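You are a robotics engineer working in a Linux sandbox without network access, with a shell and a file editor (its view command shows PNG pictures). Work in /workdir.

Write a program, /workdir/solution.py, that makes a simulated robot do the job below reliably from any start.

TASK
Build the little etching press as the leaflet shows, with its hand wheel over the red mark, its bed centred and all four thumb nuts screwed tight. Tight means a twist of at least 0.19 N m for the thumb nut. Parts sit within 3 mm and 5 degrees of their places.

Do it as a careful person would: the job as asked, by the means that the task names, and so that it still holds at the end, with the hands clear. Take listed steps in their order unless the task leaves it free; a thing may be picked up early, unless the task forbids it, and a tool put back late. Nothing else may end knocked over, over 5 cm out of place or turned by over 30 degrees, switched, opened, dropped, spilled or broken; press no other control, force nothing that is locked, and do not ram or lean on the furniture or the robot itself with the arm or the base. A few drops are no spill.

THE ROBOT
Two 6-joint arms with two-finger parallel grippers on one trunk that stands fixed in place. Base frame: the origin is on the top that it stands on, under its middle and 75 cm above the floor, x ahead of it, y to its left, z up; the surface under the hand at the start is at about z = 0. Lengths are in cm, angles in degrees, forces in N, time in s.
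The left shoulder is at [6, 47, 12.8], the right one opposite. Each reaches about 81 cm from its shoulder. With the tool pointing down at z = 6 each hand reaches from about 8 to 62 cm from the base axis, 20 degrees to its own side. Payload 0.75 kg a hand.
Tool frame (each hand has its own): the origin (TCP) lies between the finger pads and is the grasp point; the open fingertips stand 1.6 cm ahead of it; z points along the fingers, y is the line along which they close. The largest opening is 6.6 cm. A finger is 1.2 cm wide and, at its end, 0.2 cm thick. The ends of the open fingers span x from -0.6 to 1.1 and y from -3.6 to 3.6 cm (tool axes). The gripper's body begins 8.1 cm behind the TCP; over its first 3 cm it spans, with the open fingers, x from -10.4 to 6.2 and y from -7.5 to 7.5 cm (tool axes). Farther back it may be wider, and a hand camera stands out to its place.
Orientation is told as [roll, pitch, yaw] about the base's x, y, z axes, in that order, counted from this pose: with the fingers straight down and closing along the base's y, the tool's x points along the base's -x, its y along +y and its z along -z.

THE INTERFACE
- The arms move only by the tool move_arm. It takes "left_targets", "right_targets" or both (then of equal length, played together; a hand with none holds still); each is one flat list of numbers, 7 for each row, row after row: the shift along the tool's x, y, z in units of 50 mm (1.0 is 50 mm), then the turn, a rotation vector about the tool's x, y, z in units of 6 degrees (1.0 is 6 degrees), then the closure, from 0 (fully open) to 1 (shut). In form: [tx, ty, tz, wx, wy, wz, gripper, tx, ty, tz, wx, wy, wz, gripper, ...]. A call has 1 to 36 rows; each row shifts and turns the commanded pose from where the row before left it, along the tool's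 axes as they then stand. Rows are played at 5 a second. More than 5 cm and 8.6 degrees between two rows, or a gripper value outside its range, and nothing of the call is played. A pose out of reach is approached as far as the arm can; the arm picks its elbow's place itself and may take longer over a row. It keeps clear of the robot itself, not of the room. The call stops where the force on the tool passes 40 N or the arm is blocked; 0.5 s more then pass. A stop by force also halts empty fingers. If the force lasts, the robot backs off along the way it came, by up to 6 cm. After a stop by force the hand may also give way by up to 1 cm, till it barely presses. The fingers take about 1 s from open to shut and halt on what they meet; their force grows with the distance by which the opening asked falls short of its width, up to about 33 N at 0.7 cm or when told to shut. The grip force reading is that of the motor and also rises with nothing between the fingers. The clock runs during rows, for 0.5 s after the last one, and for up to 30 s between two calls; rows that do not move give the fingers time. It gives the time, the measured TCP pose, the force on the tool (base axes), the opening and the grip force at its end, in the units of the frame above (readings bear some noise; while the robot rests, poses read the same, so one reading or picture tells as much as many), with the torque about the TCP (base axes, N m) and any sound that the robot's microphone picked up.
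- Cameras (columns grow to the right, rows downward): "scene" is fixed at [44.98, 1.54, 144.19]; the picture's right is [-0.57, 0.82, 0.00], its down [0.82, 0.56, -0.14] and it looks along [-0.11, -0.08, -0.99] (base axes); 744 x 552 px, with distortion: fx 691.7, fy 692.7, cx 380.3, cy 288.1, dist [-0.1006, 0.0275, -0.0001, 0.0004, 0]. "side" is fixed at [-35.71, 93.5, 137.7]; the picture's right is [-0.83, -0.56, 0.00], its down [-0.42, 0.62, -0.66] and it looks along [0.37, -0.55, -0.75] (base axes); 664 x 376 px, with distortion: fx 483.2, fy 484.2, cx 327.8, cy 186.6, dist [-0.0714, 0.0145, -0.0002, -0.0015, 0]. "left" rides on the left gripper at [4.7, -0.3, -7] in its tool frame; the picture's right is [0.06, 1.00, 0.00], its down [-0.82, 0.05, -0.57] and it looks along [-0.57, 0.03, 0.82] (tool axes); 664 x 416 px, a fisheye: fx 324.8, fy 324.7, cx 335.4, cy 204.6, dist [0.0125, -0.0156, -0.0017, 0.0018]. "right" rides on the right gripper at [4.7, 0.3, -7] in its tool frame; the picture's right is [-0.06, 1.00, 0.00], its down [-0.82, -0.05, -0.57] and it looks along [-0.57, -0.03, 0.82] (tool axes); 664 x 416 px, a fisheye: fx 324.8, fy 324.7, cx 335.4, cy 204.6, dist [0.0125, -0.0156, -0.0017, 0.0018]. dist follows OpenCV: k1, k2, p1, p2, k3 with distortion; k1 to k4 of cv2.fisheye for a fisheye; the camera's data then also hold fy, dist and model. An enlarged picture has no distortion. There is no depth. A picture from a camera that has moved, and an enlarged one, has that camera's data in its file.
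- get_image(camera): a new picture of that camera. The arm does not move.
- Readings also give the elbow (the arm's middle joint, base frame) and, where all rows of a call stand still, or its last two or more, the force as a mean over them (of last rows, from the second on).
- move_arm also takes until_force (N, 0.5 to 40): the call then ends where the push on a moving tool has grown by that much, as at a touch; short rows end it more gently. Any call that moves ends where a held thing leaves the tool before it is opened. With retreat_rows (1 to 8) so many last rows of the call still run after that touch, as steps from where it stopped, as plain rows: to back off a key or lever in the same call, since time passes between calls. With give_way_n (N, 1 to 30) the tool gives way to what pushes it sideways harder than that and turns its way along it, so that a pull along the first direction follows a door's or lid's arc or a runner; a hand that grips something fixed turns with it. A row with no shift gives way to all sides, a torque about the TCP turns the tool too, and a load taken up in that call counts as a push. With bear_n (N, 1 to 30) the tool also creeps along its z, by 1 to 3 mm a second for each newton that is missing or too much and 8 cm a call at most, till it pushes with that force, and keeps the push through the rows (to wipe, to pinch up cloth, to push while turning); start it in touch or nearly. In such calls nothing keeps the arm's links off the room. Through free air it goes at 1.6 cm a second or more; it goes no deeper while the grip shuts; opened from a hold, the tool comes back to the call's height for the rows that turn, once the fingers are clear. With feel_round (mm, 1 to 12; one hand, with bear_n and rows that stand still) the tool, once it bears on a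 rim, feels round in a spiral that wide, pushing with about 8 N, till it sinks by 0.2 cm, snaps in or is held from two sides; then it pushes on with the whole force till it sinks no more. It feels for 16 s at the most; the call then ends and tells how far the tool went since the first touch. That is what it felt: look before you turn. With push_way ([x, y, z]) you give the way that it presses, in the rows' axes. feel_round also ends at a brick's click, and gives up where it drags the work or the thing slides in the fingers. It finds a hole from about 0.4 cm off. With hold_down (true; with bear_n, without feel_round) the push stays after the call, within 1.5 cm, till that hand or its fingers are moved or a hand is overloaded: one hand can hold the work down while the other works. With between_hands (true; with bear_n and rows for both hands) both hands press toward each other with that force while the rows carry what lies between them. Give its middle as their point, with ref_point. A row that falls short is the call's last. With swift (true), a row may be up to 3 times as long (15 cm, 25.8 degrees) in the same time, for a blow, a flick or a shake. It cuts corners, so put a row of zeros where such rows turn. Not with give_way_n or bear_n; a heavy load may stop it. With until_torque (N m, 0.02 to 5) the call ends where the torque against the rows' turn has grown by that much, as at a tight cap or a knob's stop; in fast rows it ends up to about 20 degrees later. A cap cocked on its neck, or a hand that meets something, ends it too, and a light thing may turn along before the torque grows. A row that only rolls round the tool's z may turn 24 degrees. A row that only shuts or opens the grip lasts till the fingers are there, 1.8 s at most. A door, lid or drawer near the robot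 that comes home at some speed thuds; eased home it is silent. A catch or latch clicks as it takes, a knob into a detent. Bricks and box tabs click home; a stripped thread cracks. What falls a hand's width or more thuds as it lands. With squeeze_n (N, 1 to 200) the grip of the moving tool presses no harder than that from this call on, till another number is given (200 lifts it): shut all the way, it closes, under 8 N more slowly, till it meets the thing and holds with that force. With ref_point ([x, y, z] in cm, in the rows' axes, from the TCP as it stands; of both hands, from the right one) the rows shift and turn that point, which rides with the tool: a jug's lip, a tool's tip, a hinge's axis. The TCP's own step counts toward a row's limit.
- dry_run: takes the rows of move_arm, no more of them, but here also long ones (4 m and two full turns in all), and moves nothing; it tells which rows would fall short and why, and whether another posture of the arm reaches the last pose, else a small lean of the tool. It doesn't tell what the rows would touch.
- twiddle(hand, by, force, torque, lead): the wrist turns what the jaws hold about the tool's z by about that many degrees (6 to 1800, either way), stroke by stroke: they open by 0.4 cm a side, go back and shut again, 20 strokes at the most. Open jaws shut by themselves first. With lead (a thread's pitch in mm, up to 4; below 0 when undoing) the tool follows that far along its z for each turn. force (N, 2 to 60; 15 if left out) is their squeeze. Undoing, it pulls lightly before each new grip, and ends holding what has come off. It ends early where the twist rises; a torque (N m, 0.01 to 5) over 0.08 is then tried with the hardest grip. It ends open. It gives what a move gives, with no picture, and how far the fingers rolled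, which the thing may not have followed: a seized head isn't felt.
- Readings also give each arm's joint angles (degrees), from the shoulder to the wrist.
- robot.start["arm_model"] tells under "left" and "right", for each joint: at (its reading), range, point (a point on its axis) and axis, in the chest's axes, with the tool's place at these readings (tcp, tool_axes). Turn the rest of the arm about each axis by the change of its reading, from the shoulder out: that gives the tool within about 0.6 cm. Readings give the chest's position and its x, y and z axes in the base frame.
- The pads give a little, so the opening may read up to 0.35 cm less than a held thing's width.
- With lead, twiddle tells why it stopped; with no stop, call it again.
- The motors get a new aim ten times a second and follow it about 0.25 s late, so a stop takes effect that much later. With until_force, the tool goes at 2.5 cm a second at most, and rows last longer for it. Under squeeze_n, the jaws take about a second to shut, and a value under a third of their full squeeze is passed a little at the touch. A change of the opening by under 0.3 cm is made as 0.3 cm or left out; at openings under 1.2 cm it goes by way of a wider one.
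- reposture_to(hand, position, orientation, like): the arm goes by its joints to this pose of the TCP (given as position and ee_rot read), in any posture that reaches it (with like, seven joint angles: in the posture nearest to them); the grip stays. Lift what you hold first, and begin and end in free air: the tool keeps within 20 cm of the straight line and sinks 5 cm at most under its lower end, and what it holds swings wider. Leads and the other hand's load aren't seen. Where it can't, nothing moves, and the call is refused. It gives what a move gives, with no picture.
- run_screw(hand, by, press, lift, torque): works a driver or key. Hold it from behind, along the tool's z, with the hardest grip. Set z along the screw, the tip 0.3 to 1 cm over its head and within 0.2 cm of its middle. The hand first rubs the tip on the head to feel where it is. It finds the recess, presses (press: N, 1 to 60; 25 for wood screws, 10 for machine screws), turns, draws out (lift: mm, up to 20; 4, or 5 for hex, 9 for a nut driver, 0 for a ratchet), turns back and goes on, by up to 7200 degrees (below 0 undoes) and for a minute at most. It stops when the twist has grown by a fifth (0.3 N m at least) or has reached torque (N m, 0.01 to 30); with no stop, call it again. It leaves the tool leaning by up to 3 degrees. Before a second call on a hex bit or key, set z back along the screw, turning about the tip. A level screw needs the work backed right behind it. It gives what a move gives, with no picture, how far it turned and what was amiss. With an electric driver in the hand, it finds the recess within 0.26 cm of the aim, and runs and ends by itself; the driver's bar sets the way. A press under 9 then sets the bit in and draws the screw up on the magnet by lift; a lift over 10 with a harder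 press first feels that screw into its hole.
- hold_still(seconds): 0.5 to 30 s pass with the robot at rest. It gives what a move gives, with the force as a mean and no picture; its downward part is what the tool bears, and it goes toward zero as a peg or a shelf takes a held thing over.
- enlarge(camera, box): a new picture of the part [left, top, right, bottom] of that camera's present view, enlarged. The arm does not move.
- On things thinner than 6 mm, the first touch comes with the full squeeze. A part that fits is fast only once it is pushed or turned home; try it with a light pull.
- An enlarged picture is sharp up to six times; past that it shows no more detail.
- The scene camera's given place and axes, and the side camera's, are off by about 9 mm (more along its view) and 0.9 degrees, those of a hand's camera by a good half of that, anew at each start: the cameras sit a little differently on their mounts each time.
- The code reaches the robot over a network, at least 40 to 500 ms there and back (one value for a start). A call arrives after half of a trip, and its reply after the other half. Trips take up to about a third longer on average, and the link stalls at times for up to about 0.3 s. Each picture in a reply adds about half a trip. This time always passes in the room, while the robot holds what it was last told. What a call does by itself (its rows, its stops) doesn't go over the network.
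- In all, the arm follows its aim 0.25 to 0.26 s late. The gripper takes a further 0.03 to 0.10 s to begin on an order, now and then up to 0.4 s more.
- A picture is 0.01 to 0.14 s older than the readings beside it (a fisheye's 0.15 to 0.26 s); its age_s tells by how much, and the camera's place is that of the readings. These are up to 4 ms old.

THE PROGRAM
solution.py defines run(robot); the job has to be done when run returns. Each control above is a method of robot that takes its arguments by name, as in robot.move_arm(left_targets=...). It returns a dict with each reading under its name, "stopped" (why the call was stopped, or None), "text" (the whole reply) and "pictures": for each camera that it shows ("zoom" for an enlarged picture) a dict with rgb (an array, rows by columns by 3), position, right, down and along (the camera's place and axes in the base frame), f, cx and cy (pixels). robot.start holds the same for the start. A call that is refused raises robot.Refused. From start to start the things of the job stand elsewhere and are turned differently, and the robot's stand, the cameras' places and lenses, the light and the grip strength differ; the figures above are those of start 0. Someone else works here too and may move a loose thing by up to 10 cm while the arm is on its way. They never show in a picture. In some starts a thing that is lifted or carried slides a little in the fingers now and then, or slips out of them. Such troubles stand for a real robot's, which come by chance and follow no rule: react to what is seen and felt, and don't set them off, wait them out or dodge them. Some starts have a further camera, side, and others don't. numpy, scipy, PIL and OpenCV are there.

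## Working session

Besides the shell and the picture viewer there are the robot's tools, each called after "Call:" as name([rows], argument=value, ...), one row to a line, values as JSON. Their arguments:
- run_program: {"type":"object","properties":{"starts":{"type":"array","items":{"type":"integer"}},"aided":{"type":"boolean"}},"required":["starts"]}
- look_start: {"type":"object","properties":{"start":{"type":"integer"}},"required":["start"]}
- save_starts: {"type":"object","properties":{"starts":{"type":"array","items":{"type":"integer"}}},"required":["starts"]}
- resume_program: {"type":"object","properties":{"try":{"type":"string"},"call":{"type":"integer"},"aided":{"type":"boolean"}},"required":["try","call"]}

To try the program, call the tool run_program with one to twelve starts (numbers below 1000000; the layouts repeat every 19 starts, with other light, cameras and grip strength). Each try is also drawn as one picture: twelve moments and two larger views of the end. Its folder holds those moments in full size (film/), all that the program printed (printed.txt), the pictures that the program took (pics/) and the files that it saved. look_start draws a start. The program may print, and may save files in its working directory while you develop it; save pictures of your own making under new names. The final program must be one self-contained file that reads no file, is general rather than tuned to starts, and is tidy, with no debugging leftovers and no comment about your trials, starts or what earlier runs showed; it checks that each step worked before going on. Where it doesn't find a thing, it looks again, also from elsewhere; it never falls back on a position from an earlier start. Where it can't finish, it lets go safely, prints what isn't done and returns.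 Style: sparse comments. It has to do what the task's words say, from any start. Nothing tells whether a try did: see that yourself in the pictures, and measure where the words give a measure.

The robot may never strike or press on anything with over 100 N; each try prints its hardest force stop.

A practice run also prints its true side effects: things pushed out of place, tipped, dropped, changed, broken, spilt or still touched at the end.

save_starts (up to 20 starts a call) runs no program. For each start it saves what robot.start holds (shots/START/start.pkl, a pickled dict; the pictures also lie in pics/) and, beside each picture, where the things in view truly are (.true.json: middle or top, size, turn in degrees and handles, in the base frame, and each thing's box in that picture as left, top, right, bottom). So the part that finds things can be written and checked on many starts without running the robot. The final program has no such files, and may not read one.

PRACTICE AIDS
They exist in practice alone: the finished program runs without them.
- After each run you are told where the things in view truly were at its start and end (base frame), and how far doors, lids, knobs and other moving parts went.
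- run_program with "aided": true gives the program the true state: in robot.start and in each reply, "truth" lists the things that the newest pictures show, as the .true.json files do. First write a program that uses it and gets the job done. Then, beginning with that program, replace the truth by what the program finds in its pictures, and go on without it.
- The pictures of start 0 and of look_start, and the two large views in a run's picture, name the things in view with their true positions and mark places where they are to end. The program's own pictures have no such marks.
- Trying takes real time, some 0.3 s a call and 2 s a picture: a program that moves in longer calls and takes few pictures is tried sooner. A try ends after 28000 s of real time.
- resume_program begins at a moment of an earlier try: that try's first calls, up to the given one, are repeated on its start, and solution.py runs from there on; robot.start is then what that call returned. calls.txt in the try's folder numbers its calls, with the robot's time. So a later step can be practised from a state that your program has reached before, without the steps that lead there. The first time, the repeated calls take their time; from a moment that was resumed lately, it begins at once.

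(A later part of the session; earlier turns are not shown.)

```bash
cd /workdir; cat src/60_job.py
```

```text
# ---------------------------------------------------------------- the job

class Unfinished(Exception):
    """The job cannot go on."""


class Load:
    """What a hand holds; grasp is the tool's pose in the part's frame."""

    def __init__(self, arm, thing, grasp, width):
        self.arm, self.thing, self.grasp, self.width = arm, thing, grasp, width

    @property
    def pose(self):
        return self.arm.pose @ inv(self.grasp)


class Job:
    def __init__(self, robot):
        self.link = Link(robot)
        self.arms = [Arm(self.link, name) for name in ("left", "right")]
        self.space = Space(self.arms)
        self.seats = leaflet()
        self.seat, self.load, self.out = None, None, set(self.arms)
        self.looked, self.fitted = None, None    # what was seen from where the hand now is; a part let go at its seat
        self.error = frame()    # from where the base should be to where it was seen from there
        self.losses, self.eased = 0, False
        self.failures, self.doubts = [], []    # tool poses that did not work; places where no part was to be had

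    # moving about

    def carried(self, arm):
        shape = hand_shape(round(arm.read("grip_width"), 1))
        if self.load and self.load.arm is arm:
            shape = Shape().include(shape).include(self.load.thing.shape, inv(self.load.grasp))
        return shape

    def nearest(self, point):
        return min(self.arms, key=lambda arm: norm(point - arm.shoulder))

    def travel(self, arm, T):
        for other in self.out - {arm}:
            self.park(other)
        self.out.add(arm)
        self.go(arm, T)

    def go(self, arm, T):
        goal = arm.body.joints(T)[0]
        path = self.space.route(arm, self.carried(arm), goal) if np.isfinite(goal).all() else None
        if path is None:
            raise Stopped("no free way")
        arm.bias[:] = 0
        arm.follow(path)

    def park(self, arm):
        self.go(arm, frame((33, 42 * arm.side, 25), DOWN))
        self.out.discard(arm)

    def back_off(self, arm):
        """Up, and away from the arm's foot, as far as the arm reaches or till it is over everything."""
        arm.order, T = None, arm.pose
        lowest, out = apply(T, self.carried(arm).hull)[:, 2].min(), (T[:3, 3] - arm.shoulder) * [1, 1, 0]
        up = Z + 0.6 * unit(out) * (norm(out) < 17)
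        path = arm.body.joints([shifted(T, h * up) for h in np.arange(0.5, max(CRUISE - lowest, 1), 0.5)])
        path = path[np.cumprod(path[:, 2] > 12) > 0]
        with contextlib.suppress(Stopped):
            if len(path):
                arm.follow(path, 1.5)

    # looking round

    def vantage(self, arm, point, spin, out, aside):
        for lean in range(0, 40, 5):
            R = rot(Z * heading(point - arm.shoulder)) @ rot([aside, -out - lean, 0]) @ rot(Z * spin) @ DOWN
            T = frame(point - R @ (arm.body.camera[:3, 3] + [-8, 0, 22.5]), R)
            T[2, 3] = max(T[2, 3], 17.5)
            if self.space.room(arm, arm.body.joints(T))[0] > 0 and self.space.clearance(self.carried(arm), T)[0] > 1:
                return T
        raise Stopped("no such view")

    def spot_base(self, view):
        """Looks for the base where it is expected, and else by its red mark."""
        fits, eye, press = [], view.T[:3, 3], self.space.press()
        held = [(self.load.thing.shape, self.load.pose)] if self.load else []
        for _ in range(0 if self.space.B is None else 3):
            fits.append(Fit([view], press, self.space.B, loose(0.5, 2.5), eye, held))
            if fits[-1].score > 0.55:
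                break
        else:
            chart = Chart([view])
            for (x, y, yaw, _), more in itertools.product(chart.guesses(MARK, MARK.rests[0], chart.shown, 4), (0, 180)):
                T = frame((x, y, PLATE), rot(Z * (yaw + more))) @ frame(6.8 * Y)
                fits.append(Fit([view], press, T, loose((0.5, 0.5, 1), (3, 3, 6)), np.array([x, y, PLATE]), held))
        for fit in sorted(fits, key=lambda fit: -fit.score)[:1]:
            fit = Fit([view], press, fit.T, loose(0.5, 2.0), eye, held, search=False)
            if fit.score > 0.5 and fit.count > 90:
                return fit
        return None

    def circle_base(self, arm):
        """Views of the base from one side after another, each with its fit or None."""
        angles = [(0, 5, 0), (70, 30, 0), (140, 15, 25), (60, 10, -25), (-60, 35, 15), (-130, 10, -20), (-50, 10, 28)]
        for i, (spin, out, aside) in enumerate(angles + list(RNG.uniform((-150, 0, -28), (150, 35, 28), (14, 3)))):
            guess = np.array([32, 6 * arm.side, PLATE]) + min(i, 6) * RNG.uniform(-2, 2, 3) * [1, 2, 0]
            try:
                self.travel(arm, self.vantage(arm, (guess if self.space.B is None else self.space.B[:3, 3]) + 3 * Z, spin, out, aside))
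            except Stopped:
                continue
            view = arm.look()
            yield view, self.spot_base(view)
        raise Unfinished("the press's base was not found")

    def calibrate(self, arm):
        """Learns the arm's true geometry from the base. Returns the views."""
        space, views, settled = self.space, [], self.space.B is not None
        for view, fit in self.circle_base(arm):
            views.append(view)
            if fit:
                if space.B is None:
                    space.rebase(fit.T)
                space.B = arm.body.learn(view.q, view.T, fit, space.B, settled)
            if arm.body.agreed >= 7:
                return [arm.mount(view, view.q) for view in views]

    def survey(self, arm, cells, views=(), height=23):
        """Takes pictures till all the cells have been seen well."""
        space, views = self.space, list(views)

        def worth(view):
            return ramp(view.sharpness(cells, space.stand + space.placed()[:1]), 0.55, 0.8)

        seen, options, chosen = np.max([np.zeros(len(cells))] + [worth(view) for view in views], 0), [], []
        for cell in cells[RNG.integers(len(cells), size=260)]:
            R = rot(Z * heading(cell - arm.shoulder)) @ rot(Y * RNG.uniform(-12, 25)) @ rot(Z * RNG.uniform(0, 360)) @ DOWN
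            reach = np.clip(norm((cell - arm.shoulder)[:2]) + RNG.uniform(-8, 8), 22, 46)
            T = frame(arm.shoulder * [1, 1, 0] + reach * unit((cell - arm.shoulder) * [1, 1, 0]) + height * Z, R)
            q = arm.body.joints(T)[0]
            if space.room(arm, q)[0] > 0.5 and space.clearance(hand_shape(OPEN), T)[0] > 1:
                options.append((T, worth(arm.mount(arm.lens, q))))
        while options and len(chosen) < 9:
            T, gain = max(options, key=lambda option: np.maximum(option[1] - seen, 0).sum())
            if np.maximum(gain - seen, 0).sum() < 3:
                break
            chosen.append(T)
            seen = np.maximum(seen, gain)
        while chosen:
            T = chosen.pop(np.argmin(norm((arm.body.joints(chosen) - arm.q) * [2, 1, 1, 1, 1, 1])))
            try:
                self.travel(arm, T)
                views.append(arm.look())
            except Stopped:
                self.back_off(arm)
        return views

    def cells(self, arm):
        P = np.array([(x, y, 1.0) for x in range(0, 57, 2) for y in range(-59, 60, 2)])
        P[:, 2] = np.maximum(self.space.heights[Chart.cell(P)] + 0.5, 1)
        return P[(P[:, 1] * arm.side > -8) & (self.space.stand[0][0].distance(P * [1, 1, 0.3]) > 0.5)
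                 & ((P[:, 0] > 10) | (np.abs(P[:, 1]) < 45)) & self.space.table[Chart.cell(P)]]

    def note(self, chart, kind, area=True):
        """Adds the missing parts of a kind that the chart shows in the area. A doubtful one gets a close look first."""
        space, doubtful = self.space, []
        area &= space.inland & chart.clear & (sum(norm(chart.grid - p) < 1.5 for p in self.doubts) < 2)
        for form, fallen in ((kind.cradled, False), (kind, False), (kind, True)):
            known = space.placed() + space.cradles() * (form is kind)
            for fit in chart.find(form, space.missing(kind) + 2, area, space.heights, known, None, fallen) if form and space.missing(kind) else ():
                thing = Thing(kind, fit.T, form is not kind)
                if fit.worth < 0.5 or fallen:
                    doubtful.append((fit.worth - 0.05 * fallen, thing))
                elif space.wants(thing):
                    space.add(thing)
        for _, thing in sorted(doubtful, key=lambda pair: -pair[0])[:space.missing(kind) + 3]:
            if not space.wants(thing):
                continue
            if any(self.recognise(arm, thing, True) for arm in itertools.islice(self.sides(thing.T[:3, 3]), 2)):
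                space.add(thing)
            else:
                self.doubts.append(thing.T[:3, 3] * [1, 1, 0])

    def explore(self):
        views = []
        for arm in self.arms:
            arm.grip(OPEN)
        for arm in self.arms[::-1]:
            views += self.survey(arm, self.cells(arm), self.calibrate(arm))
        self.stock(Chart(views))

    def stock(self, chart):
        space = self.space
        space.table, space.mat = chart.ground(space.B)
        space.inland = cv2.erode(np.uint8(space.table | (Chart.apart(space.stand) < 2.5)), disc(3)) > 0
        space.inland &= space.table & (Chart.grid[..., 0] > -1)
        space.rebase(space.B)
        for kind in KINDS:
            self.note(chart, kind)

    def search(self, kind, near=None):
        """Looks for a missing part, first round where it was and then everywhere. Returns whether one was found."""
        missing, middle = self.space.missing(kind), O if near is None else near
        arms = sorted(self.arms, key=lambda arm: norm(middle - arm.shoulder))
        rounds = [(arms[0], 18, 14)] * (near is not None) + [(arm, height, 200) for height in (22, 18) for arm in arms]
        for arm, height, radius in rounds:
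            cells = self.cells(arm)
            cells = cells[norm(cells - middle) < radius]
            if len(cells):
                arm.grip(OPEN)
                self.note(Chart(self.survey(arm, cells, height=height)), kind, norm(Chart.grid - middle) < radius + 4)
            if self.space.missing(kind) < missing:
                return True
        return False

    def lost(self, thing):
        self.space.take(thing)
        self.losses += 1
        self.doubts.append(thing.T[:3, 3] * [1, 1, 0])
        self.search(thing.kind, self.doubts[-1])

    # close looks

    def sides(self, point):
        """Brings a hand's camera to one view of a point after another."""
        arm = self.nearest(point)
        for spin, out, aside in RNG.uniform((-150, -5, -15), (150, 20, 15), (12, 3)):
            try:
                self.travel(arm, self.vantage(arm, point, spin, out, aside))
            except Stopped:
                self.back_off(arm)
            else:
                yield arm

    def recognise(self, arm, thing, doubtful=False):
        """Renews a loose part's pose from the hand's camera. Returns whether it is there."""
        space, kind = self.space, thing.kind
        arm.grip(OPEN)
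        views, others = arm.study(apply(thing.T, kind.shape.hull)), space.placed([thing])
        if space.on_base(thing):
            fits = [Fit(views, kind.shape, thing.T, loose(0.25, 3.0), others=others)]
        else:
            near = space.table & (norm(Chart.grid - thing.T[:3, 3] * [1, 1, 0]) < 3.5)
            others += space.vacant * (not thing.cradled)
            fits = Chart(views).find(kind.cradled if thing.cradled else kind, 1, near, space.heights, others, thing.T)
        for fit in fits:
            needed = 2.2 if doubtful else 1.0 if norm((fit.T - thing.T)[:3, 3]) < 0.35 else 1.9
            if (fit.score - 0.25) * np.sqrt(min(fit.count, 150)) > needed:
                turned = kind is TOP and fit.T[:3, 1] @ thing.T[:3, 1] < 0    # the wheel can be out of view
                thing.T = fit.T @ frame(R=HALF[int(turned)])
                return True
        return False

    def refind(self, arm, thing):
        if self.recognise(arm, thing):
            return
        if self.space.on_base(thing):
            self.fitted = thing
        else:
            self.lost(thing)

    def base_seen(self, arm, views):
        """The motion from where the base should be to where these views put it. A base that has slid is followed."""
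        space = self.space
        held = [(self.load.thing.shape, self.load.pose)] if self.load else []

        def close():
            return Fit(views, BASE.shape, space.B, loose(0.06, 0.2), views[0].T[:3, 3], space.placed()[1:] + held, search=False)

        fit = close()
        if fit.score < 0.47 and fit.count > 30:
            wide = Fit(views, space.press(), space.B, loose((0.5, 0.5, 0.05), (0.15, 0.15, 2.5)), others=held)
            space.rebase((wide if wide.score > 0.47 else next(fit for _, fit in self.circle_base(arm) if fit)).T)
            fit = close()
        return fit.T @ inv(space.B) if fit.score > 0.35 else frame()

    def inspect(self):
        """Renews the pose of the load in the fingers. Returns the views, or None if it is not seen there."""
        load, arm = self.load, self.load.arm
        shape, pad = load.thing.shape, apply(arm.pose, (PAD, 0, 0.9))
        views = arm.study(apply(load.pose, shape.hull))
        fits = [Fit(views, shape, load.pose, loose((0.2, 0.08, 0.2), (1.5, 3, 1.5), arm.pose), pad)]
        for tip in (0, 12, -12, 25, -25, 40, -40) * (fits[0].score < 0.5):
            T = twist(np.r_[O, arm.pose[:3, 1] * tip], pad) @ load.pose
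            fits.append(Fit(views, shape, T, loose((0.7, 0.1, 0.4), (2, 6, 2), arm.pose), pad))
        best = max(fits, key=lambda fit: fit.score)
        if best.score < 0.35:
            return None
        load.grasp = inv(best.T) @ arm.pose
        return views

    def check_seat(self):
        """Looks, from more sides if need be, whether the part has come to rest in its seat, or else where it is."""
        space, seat, thing, views = self.space, self.seat, self.fitted, []
        thing.T = space.B @ seat.T
        for i, arm in zip(range(3), itertools.chain(list(self.out), self.sides(thing.T[:3, 3]))):
            arm.grip(OPEN)
            views += arm.study(apply(thing.T, thing.shape.hull))
            error = self.base_seen(arm, views[-2:])
            for view in views[-2:]:
                view.T = inv(error) @ view.T
            others = space.placed([thing])
            best = Fit(views, thing.shape, thing.T, loose(seat.play, 0.7), others=others)
            if best.score < 0.6:
                rivals = [Fit(views, thing.shape, shifted(thing.T, rise * Z), loose((0.2, 0.2, 0.3), 4.0), others=others)
                          for rise in np.arange(0, seat.entry + 0.7, 0.6)]
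                rivals = [fit for fit in rivals if fit.score > best.score + 0.07 and fit.T[2, 3] > best.T[2, 3] - 0.15]
                best = max(rivals + [best], key=lambda fit: fit.score * fit.count / (fit.count + 12))
            if best.count > 30 and best.score > 0.45 - 0.05 * i and (np.abs(gap(inv(thing.T) @ best.T, frame())) <= seat.slack).all():
                self.fitted, thing.seated, seat.thing = None, True, thing
                return
        self.fitted, thing.T = None, best.T
        if best.score < 0.42:
            self.lost(thing)
        elif seat.kind is BAR and norm((inv(space.B @ seat.T) @ thing.T)[:3, 3] - 0.62 * Z) < 0.28:    # it rests on the roller's end
            self.eased = not self.eased
            if self.eased:
                self.fitted = thing
                self.ease_roller()

    def measure(self, arm, thing, prior):
        """Renews the pose of a part in the press. Gives its place in the base's frame."""
        views = arm.study(apply(thing.T, thing.shape.hull))
        error = self.base_seen(arm, views)
        fit = Fit(views, thing.shape, error @ thing.T, prior, others=[(other, error @ T) for other, T in self.space.placed([thing])])
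        if fit.score < 0.35:
            raise Stopped(f"the {thing.kind.name} is not seen")
        thing.T = inv(error) @ fit.T
        return fit.T[:3, 3], (inv(self.space.B) @ thing.T)[:3, 3]

    # handling

    def holds(self):
        """Whether the load is still between the fingers; if not, it is looked for."""
        load = self.load
        if load.arm.read("grip_width") > load.width - 0.75:
            return True
        self.load, load.thing.T = None, load.pose
        self.back_off(load.arm)
        if norm((self.space.B @ self.seat.T - load.thing.T)[:2, 3]) < 2:
            self.space.things.append(load.thing)
            self.fitted = load.thing
        else:
            self.search(load.thing.kind, load.thing.T[:3, 3] * [1, 1, 0])
        return False

    def pick(self, move):
        arm, thing = move.arm, move.stop.thing
        tips = corners((0, -move.opening / 2, TIP), (1, move.opening / 2, TIP))
        arm.grip(move.opening)
        top = min(apply(thing.T, thing.shape.hull)[:, 2].max() - apply(move.above(0), tips)[:, 2].min(), 3.0)
        arm.lower(move.above(top + 0.5), tips, 2.0)
        arm.settle(move.above(top + 0.5), tips, (0.15, 0.15, 0.3))
        if all(arm.lower(move.above(height), tips, 1.0) for height in [top - 1] * int(top > move.rise + 1.8) + [move.rise]):
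            arm.settle(move.above(move.rise), tips, (0.25, 0.25, 0.15), 2)
            if abs(arm.grip(0) + 0.1 - move.width) < 0.45:
                held = inv(arm.pose) @ thing.T
                held[1, 3] = 0
                self.load = Load(arm, thing, inv(held), move.width)
                self.space.take(thing)
        if not self.load:
            self.failures.append((arm, move.above(0)))
            arm.grip(move.opening)
        arm.bias[:] = 0
        arm.glide(move.hover, 1.2)
        thing.misses += not self.load
        if thing.misses > 2 and not self.load:
            self.lost(thing)

    def release(self, move):
        load, self.load = self.load, None
        load.thing.T = load.pose
        self.space.things.append(load.thing)
        load.arm.grip(move.opening)
        load.arm.bias[:] = 0
        here = load.arm.pose
        load.arm.glide(shifted(here, (move.hover[2, 3] - here[2, 3]) * Z), 1.2)

    def put_down(self, move):
        arm, hull = move.arm, apply(inv(move.tool), self.load.thing.shape.hull)
        if arm.lower(move.above(2.4), hull, 2.0) and arm.lower(move.above(0.9), hull, 1.5):
            arm.settle(move.above(0.9), hull, (0.3, 0.3, 0.25))
            arm.lower(move.above(-0.15), hull, 0.6)
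        self.release(move)

    def set_aside(self):
        move = Plan(self.space, self.seat, [], self.load, []).aside()
        self.travel(move.arm, move.hover)
        self.put_down(move)

    def insert(self, move):
        """Lines the load up over its seat, lowers it by steps and lets it go. Where it catches on the way, it is lifted and tried again."""
        arm, seat, shape = move.arm, self.seat, self.load.thing.shape
        low = apply(move.pose, shape.hull)[:, 2] < move.pose[2, 3] - 0.2
        points = apply(inv(move.tool), shape.hull[low] * [0.75, 0.75, 1])

        def at(height, aside=O):
            return shifted(self.error @ move.above(height), aside)

        steps = [*np.arange(seat.entry - 1, move.rise + 0.3, -2.0), move.rise]
        arm.lower(at(seat.entry + 0.35), points, 1.5)
        arm.settle(at(seat.entry + 0.35), points, (0.07, 0.07, 0.22), 12)
        if arm.lower(at(steps.pop(0)), points, 0.4):
            for aside in [O, O, *circle(O, Z, 0.08, 3)[0]]:
                while steps and arm.lower(at(steps[0], aside), points, 0.6):
                    steps.pop(0)
                if not steps:
                    if seat.kind in (BLOCK, BAR):    # their play on the posts goes outward, away from the rollers' ends
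                        arm.glide(at(move.rise, 0.035 * seat.T[1, 3] * self.space.B[:3, 1]))
                    self.fitted = self.load.thing
                    return self.release(move)
                arm.bias[:] = 0
                arm.glide(at((arm.pose - at(0))[2, 3] + 0.6), 0.8)
                arm.settle(at((arm.pose - at(0))[2, 3]), points, (0.07, 0.07, 0.3), 3)
        self.failures.append((arm, move.above(0)))
        arm.bias[:] = 0
        arm.glide(move.hover, 1.2)

    def approach(self, move):
        """Goes over a stop and looks at the part to be taken, or at the one in the hand."""
        arm = move.arm
        self.travel(arm, move.hover)
        self.looked = move.stop.thing or self.load
        if not self.load:
            self.refind(arm, self.looked)
        elif self.holds():
            views = self.inspect()
            self.error = self.base_seen(arm, views) if views and move.stop.seat else frame()
            self.load.thing.misses += not views
            if not views and self.load.thing.misses % 2:
                self.set_aside()

    def step(self):
        """Does the next thing toward filling the seat."""
        space, seat = self.space, self.seat
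        if self.load and not self.holds():
            return
        if self.fitted:
            return self.check_seat()
        things = [thing for thing in space.things if thing.kind is seat.kind and not thing.seated]
        if not self.load and not things:
            if not self.search(seat.kind):
                raise Unfinished(f"no {seat.kind.name} was found that the fingers can take")
            return
        things = list(filter(space.on_base, things)) or things
        moves = Plan(space, seat, things, self.load, self.failures).moves
        if not moves and not self.load and self.looked is not things[0]:
            self.looked = things[0]
            for arm in self.sides(things[0].T[:3, 3]):
                return self.refind(arm, things[0])
        awkward = not moves and not self.load and seat.kind.small
        if awkward:    # a small part can be taken from any side, as if it stood upright, and laid in the open
            things[0].T = frame(things[0].T[:3, 3])
            moves = Plan(space, seat, things, None, self.failures).moves
        if not moves:
            return self.set_aside() if self.load else self.lost(things[0])
        move = moves[0]
        try:
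            if self.looked is not (move.stop.thing or self.load) or not alike(move.hover, move.arm.pose):
                return self.approach(move)
            self.looked = None
            (self.pick if not self.load else self.insert if move.stop.seat else self.put_down)(move)
        except Stopped:
            self.failures.append((move.arm, move.above(0)))
            raise
        if self.load and awkward:
            self.set_aside()

    def fill(self, seat):
        """Brings a part to its seat, a step at a time, and plans anew after each look."""
        self.seat, self.failures, self.doubts, self.losses, self.eased = seat, [], [], 0, False
        for _ in range(70):
            try:
                self.step()
            except Stopped:
                self.looked = None
                for arm in self.out:
                    self.back_off(arm)
            if seat.thing:
                return
            if self.losses > 7:
                break
        raise Unfinished(f"a {seat.kind.name} could not be put in its place")

    def stroke(self, arm, fast, twist_wanted):
        """Turns the nut between the fingers, bearing down so that the base stays put. Gives the twist that it took, if it came to a stop."""
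        reached = 0
        arm.anchor(0.55)
        if not (arm.roll(285, until_torque=0.12) if fast else arm.roll(175, 5, until_torque=0.1)):
            arm.anchor(0.55)
            for _ in range(16):
                arm.roll(3)
                reached = max(reached, arm.read("ft_torque")[2])
                if reached > twist_wanted:
                    break
        arm.anchor()
        return reached

    def tighten(self, seat):
        """Turns a nut down stroke by stroke, slowly for the last two turns, till it has taken well over the twist asked for."""
        nut, twist_wanted, reached = seat.thing, 0.37, 0
        arm = self.nearest(nut.T[:3, 3])
        flats = wound_back = heading(nut.T[:3, 3] - arm.shoulder) + 150
        for _ in range(30):
            R = rot(Z * (wound_back + (flats - wound_back + 15) % 30 - 15)) @ DOWN
            try:
                arm.grip(3.8)
                if norm((arm.pose - nut.T)[:2, 3]) < 0.5:
                    arm.roll(arm.body.joints(frame(arm.pose[:3, 3], R))[0, 5] - arm.q[5])
                else:
                    self.back_off(arm)
                    self.travel(arm, frame(nut.T[:3, 3] + 4 * Z, R))
                middle, place = self.measure(arm, nut, loose((0.1, 0.1, 0.2), 1.0))
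                height = place[2] - NUT_SEAT
                if reached > 0.27 and height < 0.15:
                    if reached > twist_wanted:
                        seat.tight = True
                        return self.back_off(arm)
                    twist_wanted = max(twist_wanted - 0.02, 0.31)
                T, reached = frame(middle + 1.3 * Z, R), 0
                if norm((arm.pose - T)[:2, 3]) > 1 or (arm.pose - T)[2, 3] > 0.6 and not arm.lower(T, [O], 1.5):
                    raise Stopped("the fingers are not round the nut")
                arm.settle(T, [X, -X], (0.09, 0.09, 0.15))
                if abs(arm.grip(0) - 2.25) < 0.3:
                    reached = self.stroke(arm, height > 0.2, twist_wanted)
                    flats = heading(arm.pose[:3, 1]) + 15 * (arm.read("grip_width") > 2.32)    # it is wider across its corners
            except Stopped:
                arm.grip(3.8)
                self.back_off(arm)
        raise Unfinished("a thumb nut would not go tight")

    def slide(self, arm, T, by):
        """Takes hold of a part in the press, with the tool at T, and shifts it."""
        tips = [TIP * Z]
        arm.lower(shifted(T, 1.3 * Z), tips, 2.0)
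        arm.settle(shifted(T, 1.3 * Z), tips, 0.12 + 0.18 * np.abs(unit(by) + 0.7 * Z))
        if arm.lower(T, tips, 1.0):
            arm.grip(0)
            arm.settle(shifted(arm.pose, by), tips, 0.3 - 0.24 * np.abs(unit(by)), 4)
            arm.anchor()
        arm.grip(OPEN)
        self.back_off(arm)

    def ease_roller(self):
        """Shifts the top roller along its axle, away from the bar's seat."""
        B = self.space.B
        arm = self.nearest(B[:3, 3])
        T = B @ frame(7.5 * Z, rot(-90 * arm.side * Z) @ DOWN)
        arm.grip(OPEN)
        self.travel(arm, shifted(T, 7 * Z))
        self.slide(arm, T, -0.05 * self.seat.T[1, 3] * B[:3, 1])

    def centre_bed(self, within):
        """Looks whether the bed is centred, and else slides it there by its near end."""
        space, bed = self.space, next(seat.thing for seat in self.seats if seat.kind is BED)
        arm = self.nearest(space.B[:3, 3])
        for i in range(6):
            end = space.B @ frame((-8.5, 0, 5.95), DOWN)
            try:
                arm.grip(OPEN)
                self.travel(arm, shifted(end, 8 * Z))
                middle, place = self.measure(arm, bed, loose((0.5, 0.06, 0.05), 0.5, space.B))
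                if abs(place[0]) < min(within + 0.02 * i, 0.22):
                    return
                self.slide(arm, shifted(end, middle - apply(space.B, (0, 0, place[2]))), -place[0] * space.B[:3, 0])
            except Stopped:
                arm.grip(OPEN)
                self.back_off(arm)
        raise Unfinished("the bed is not centred")

    def build(self):
        self.explore()
        for seat in self.seats:
            self.fill(seat)
            if seat.kind is NUT:
                self.tighten(seat)
            if seat.kind is BED:
                self.centre_bed(0.12)
        self.centre_bed(0.2)

    def finish(self):
        for _ in range(3):
            with contextlib.suppress(Stopped):
                if self.load:
                    self.set_aside()
        for arm in self.arms * 2:
            try:
                if arm in self.out:
                    self.park(arm)
            except Stopped:
                self.back_off(arm)


def run(robot):
    job = Job(robot)
    try:
        job.build()
    except Exception as trouble:
        missing = ", ".join(seat.kind.name for seat in job.seats if not seat.thing) or "nothing"
        slack = sum(seat.kind is NUT and not seat.tight for seat in job.seats)
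        print(f"Not finished: {trouble}. Not in place: {missing}. Nuts not tight: {slack}.")
    job.finish()
```

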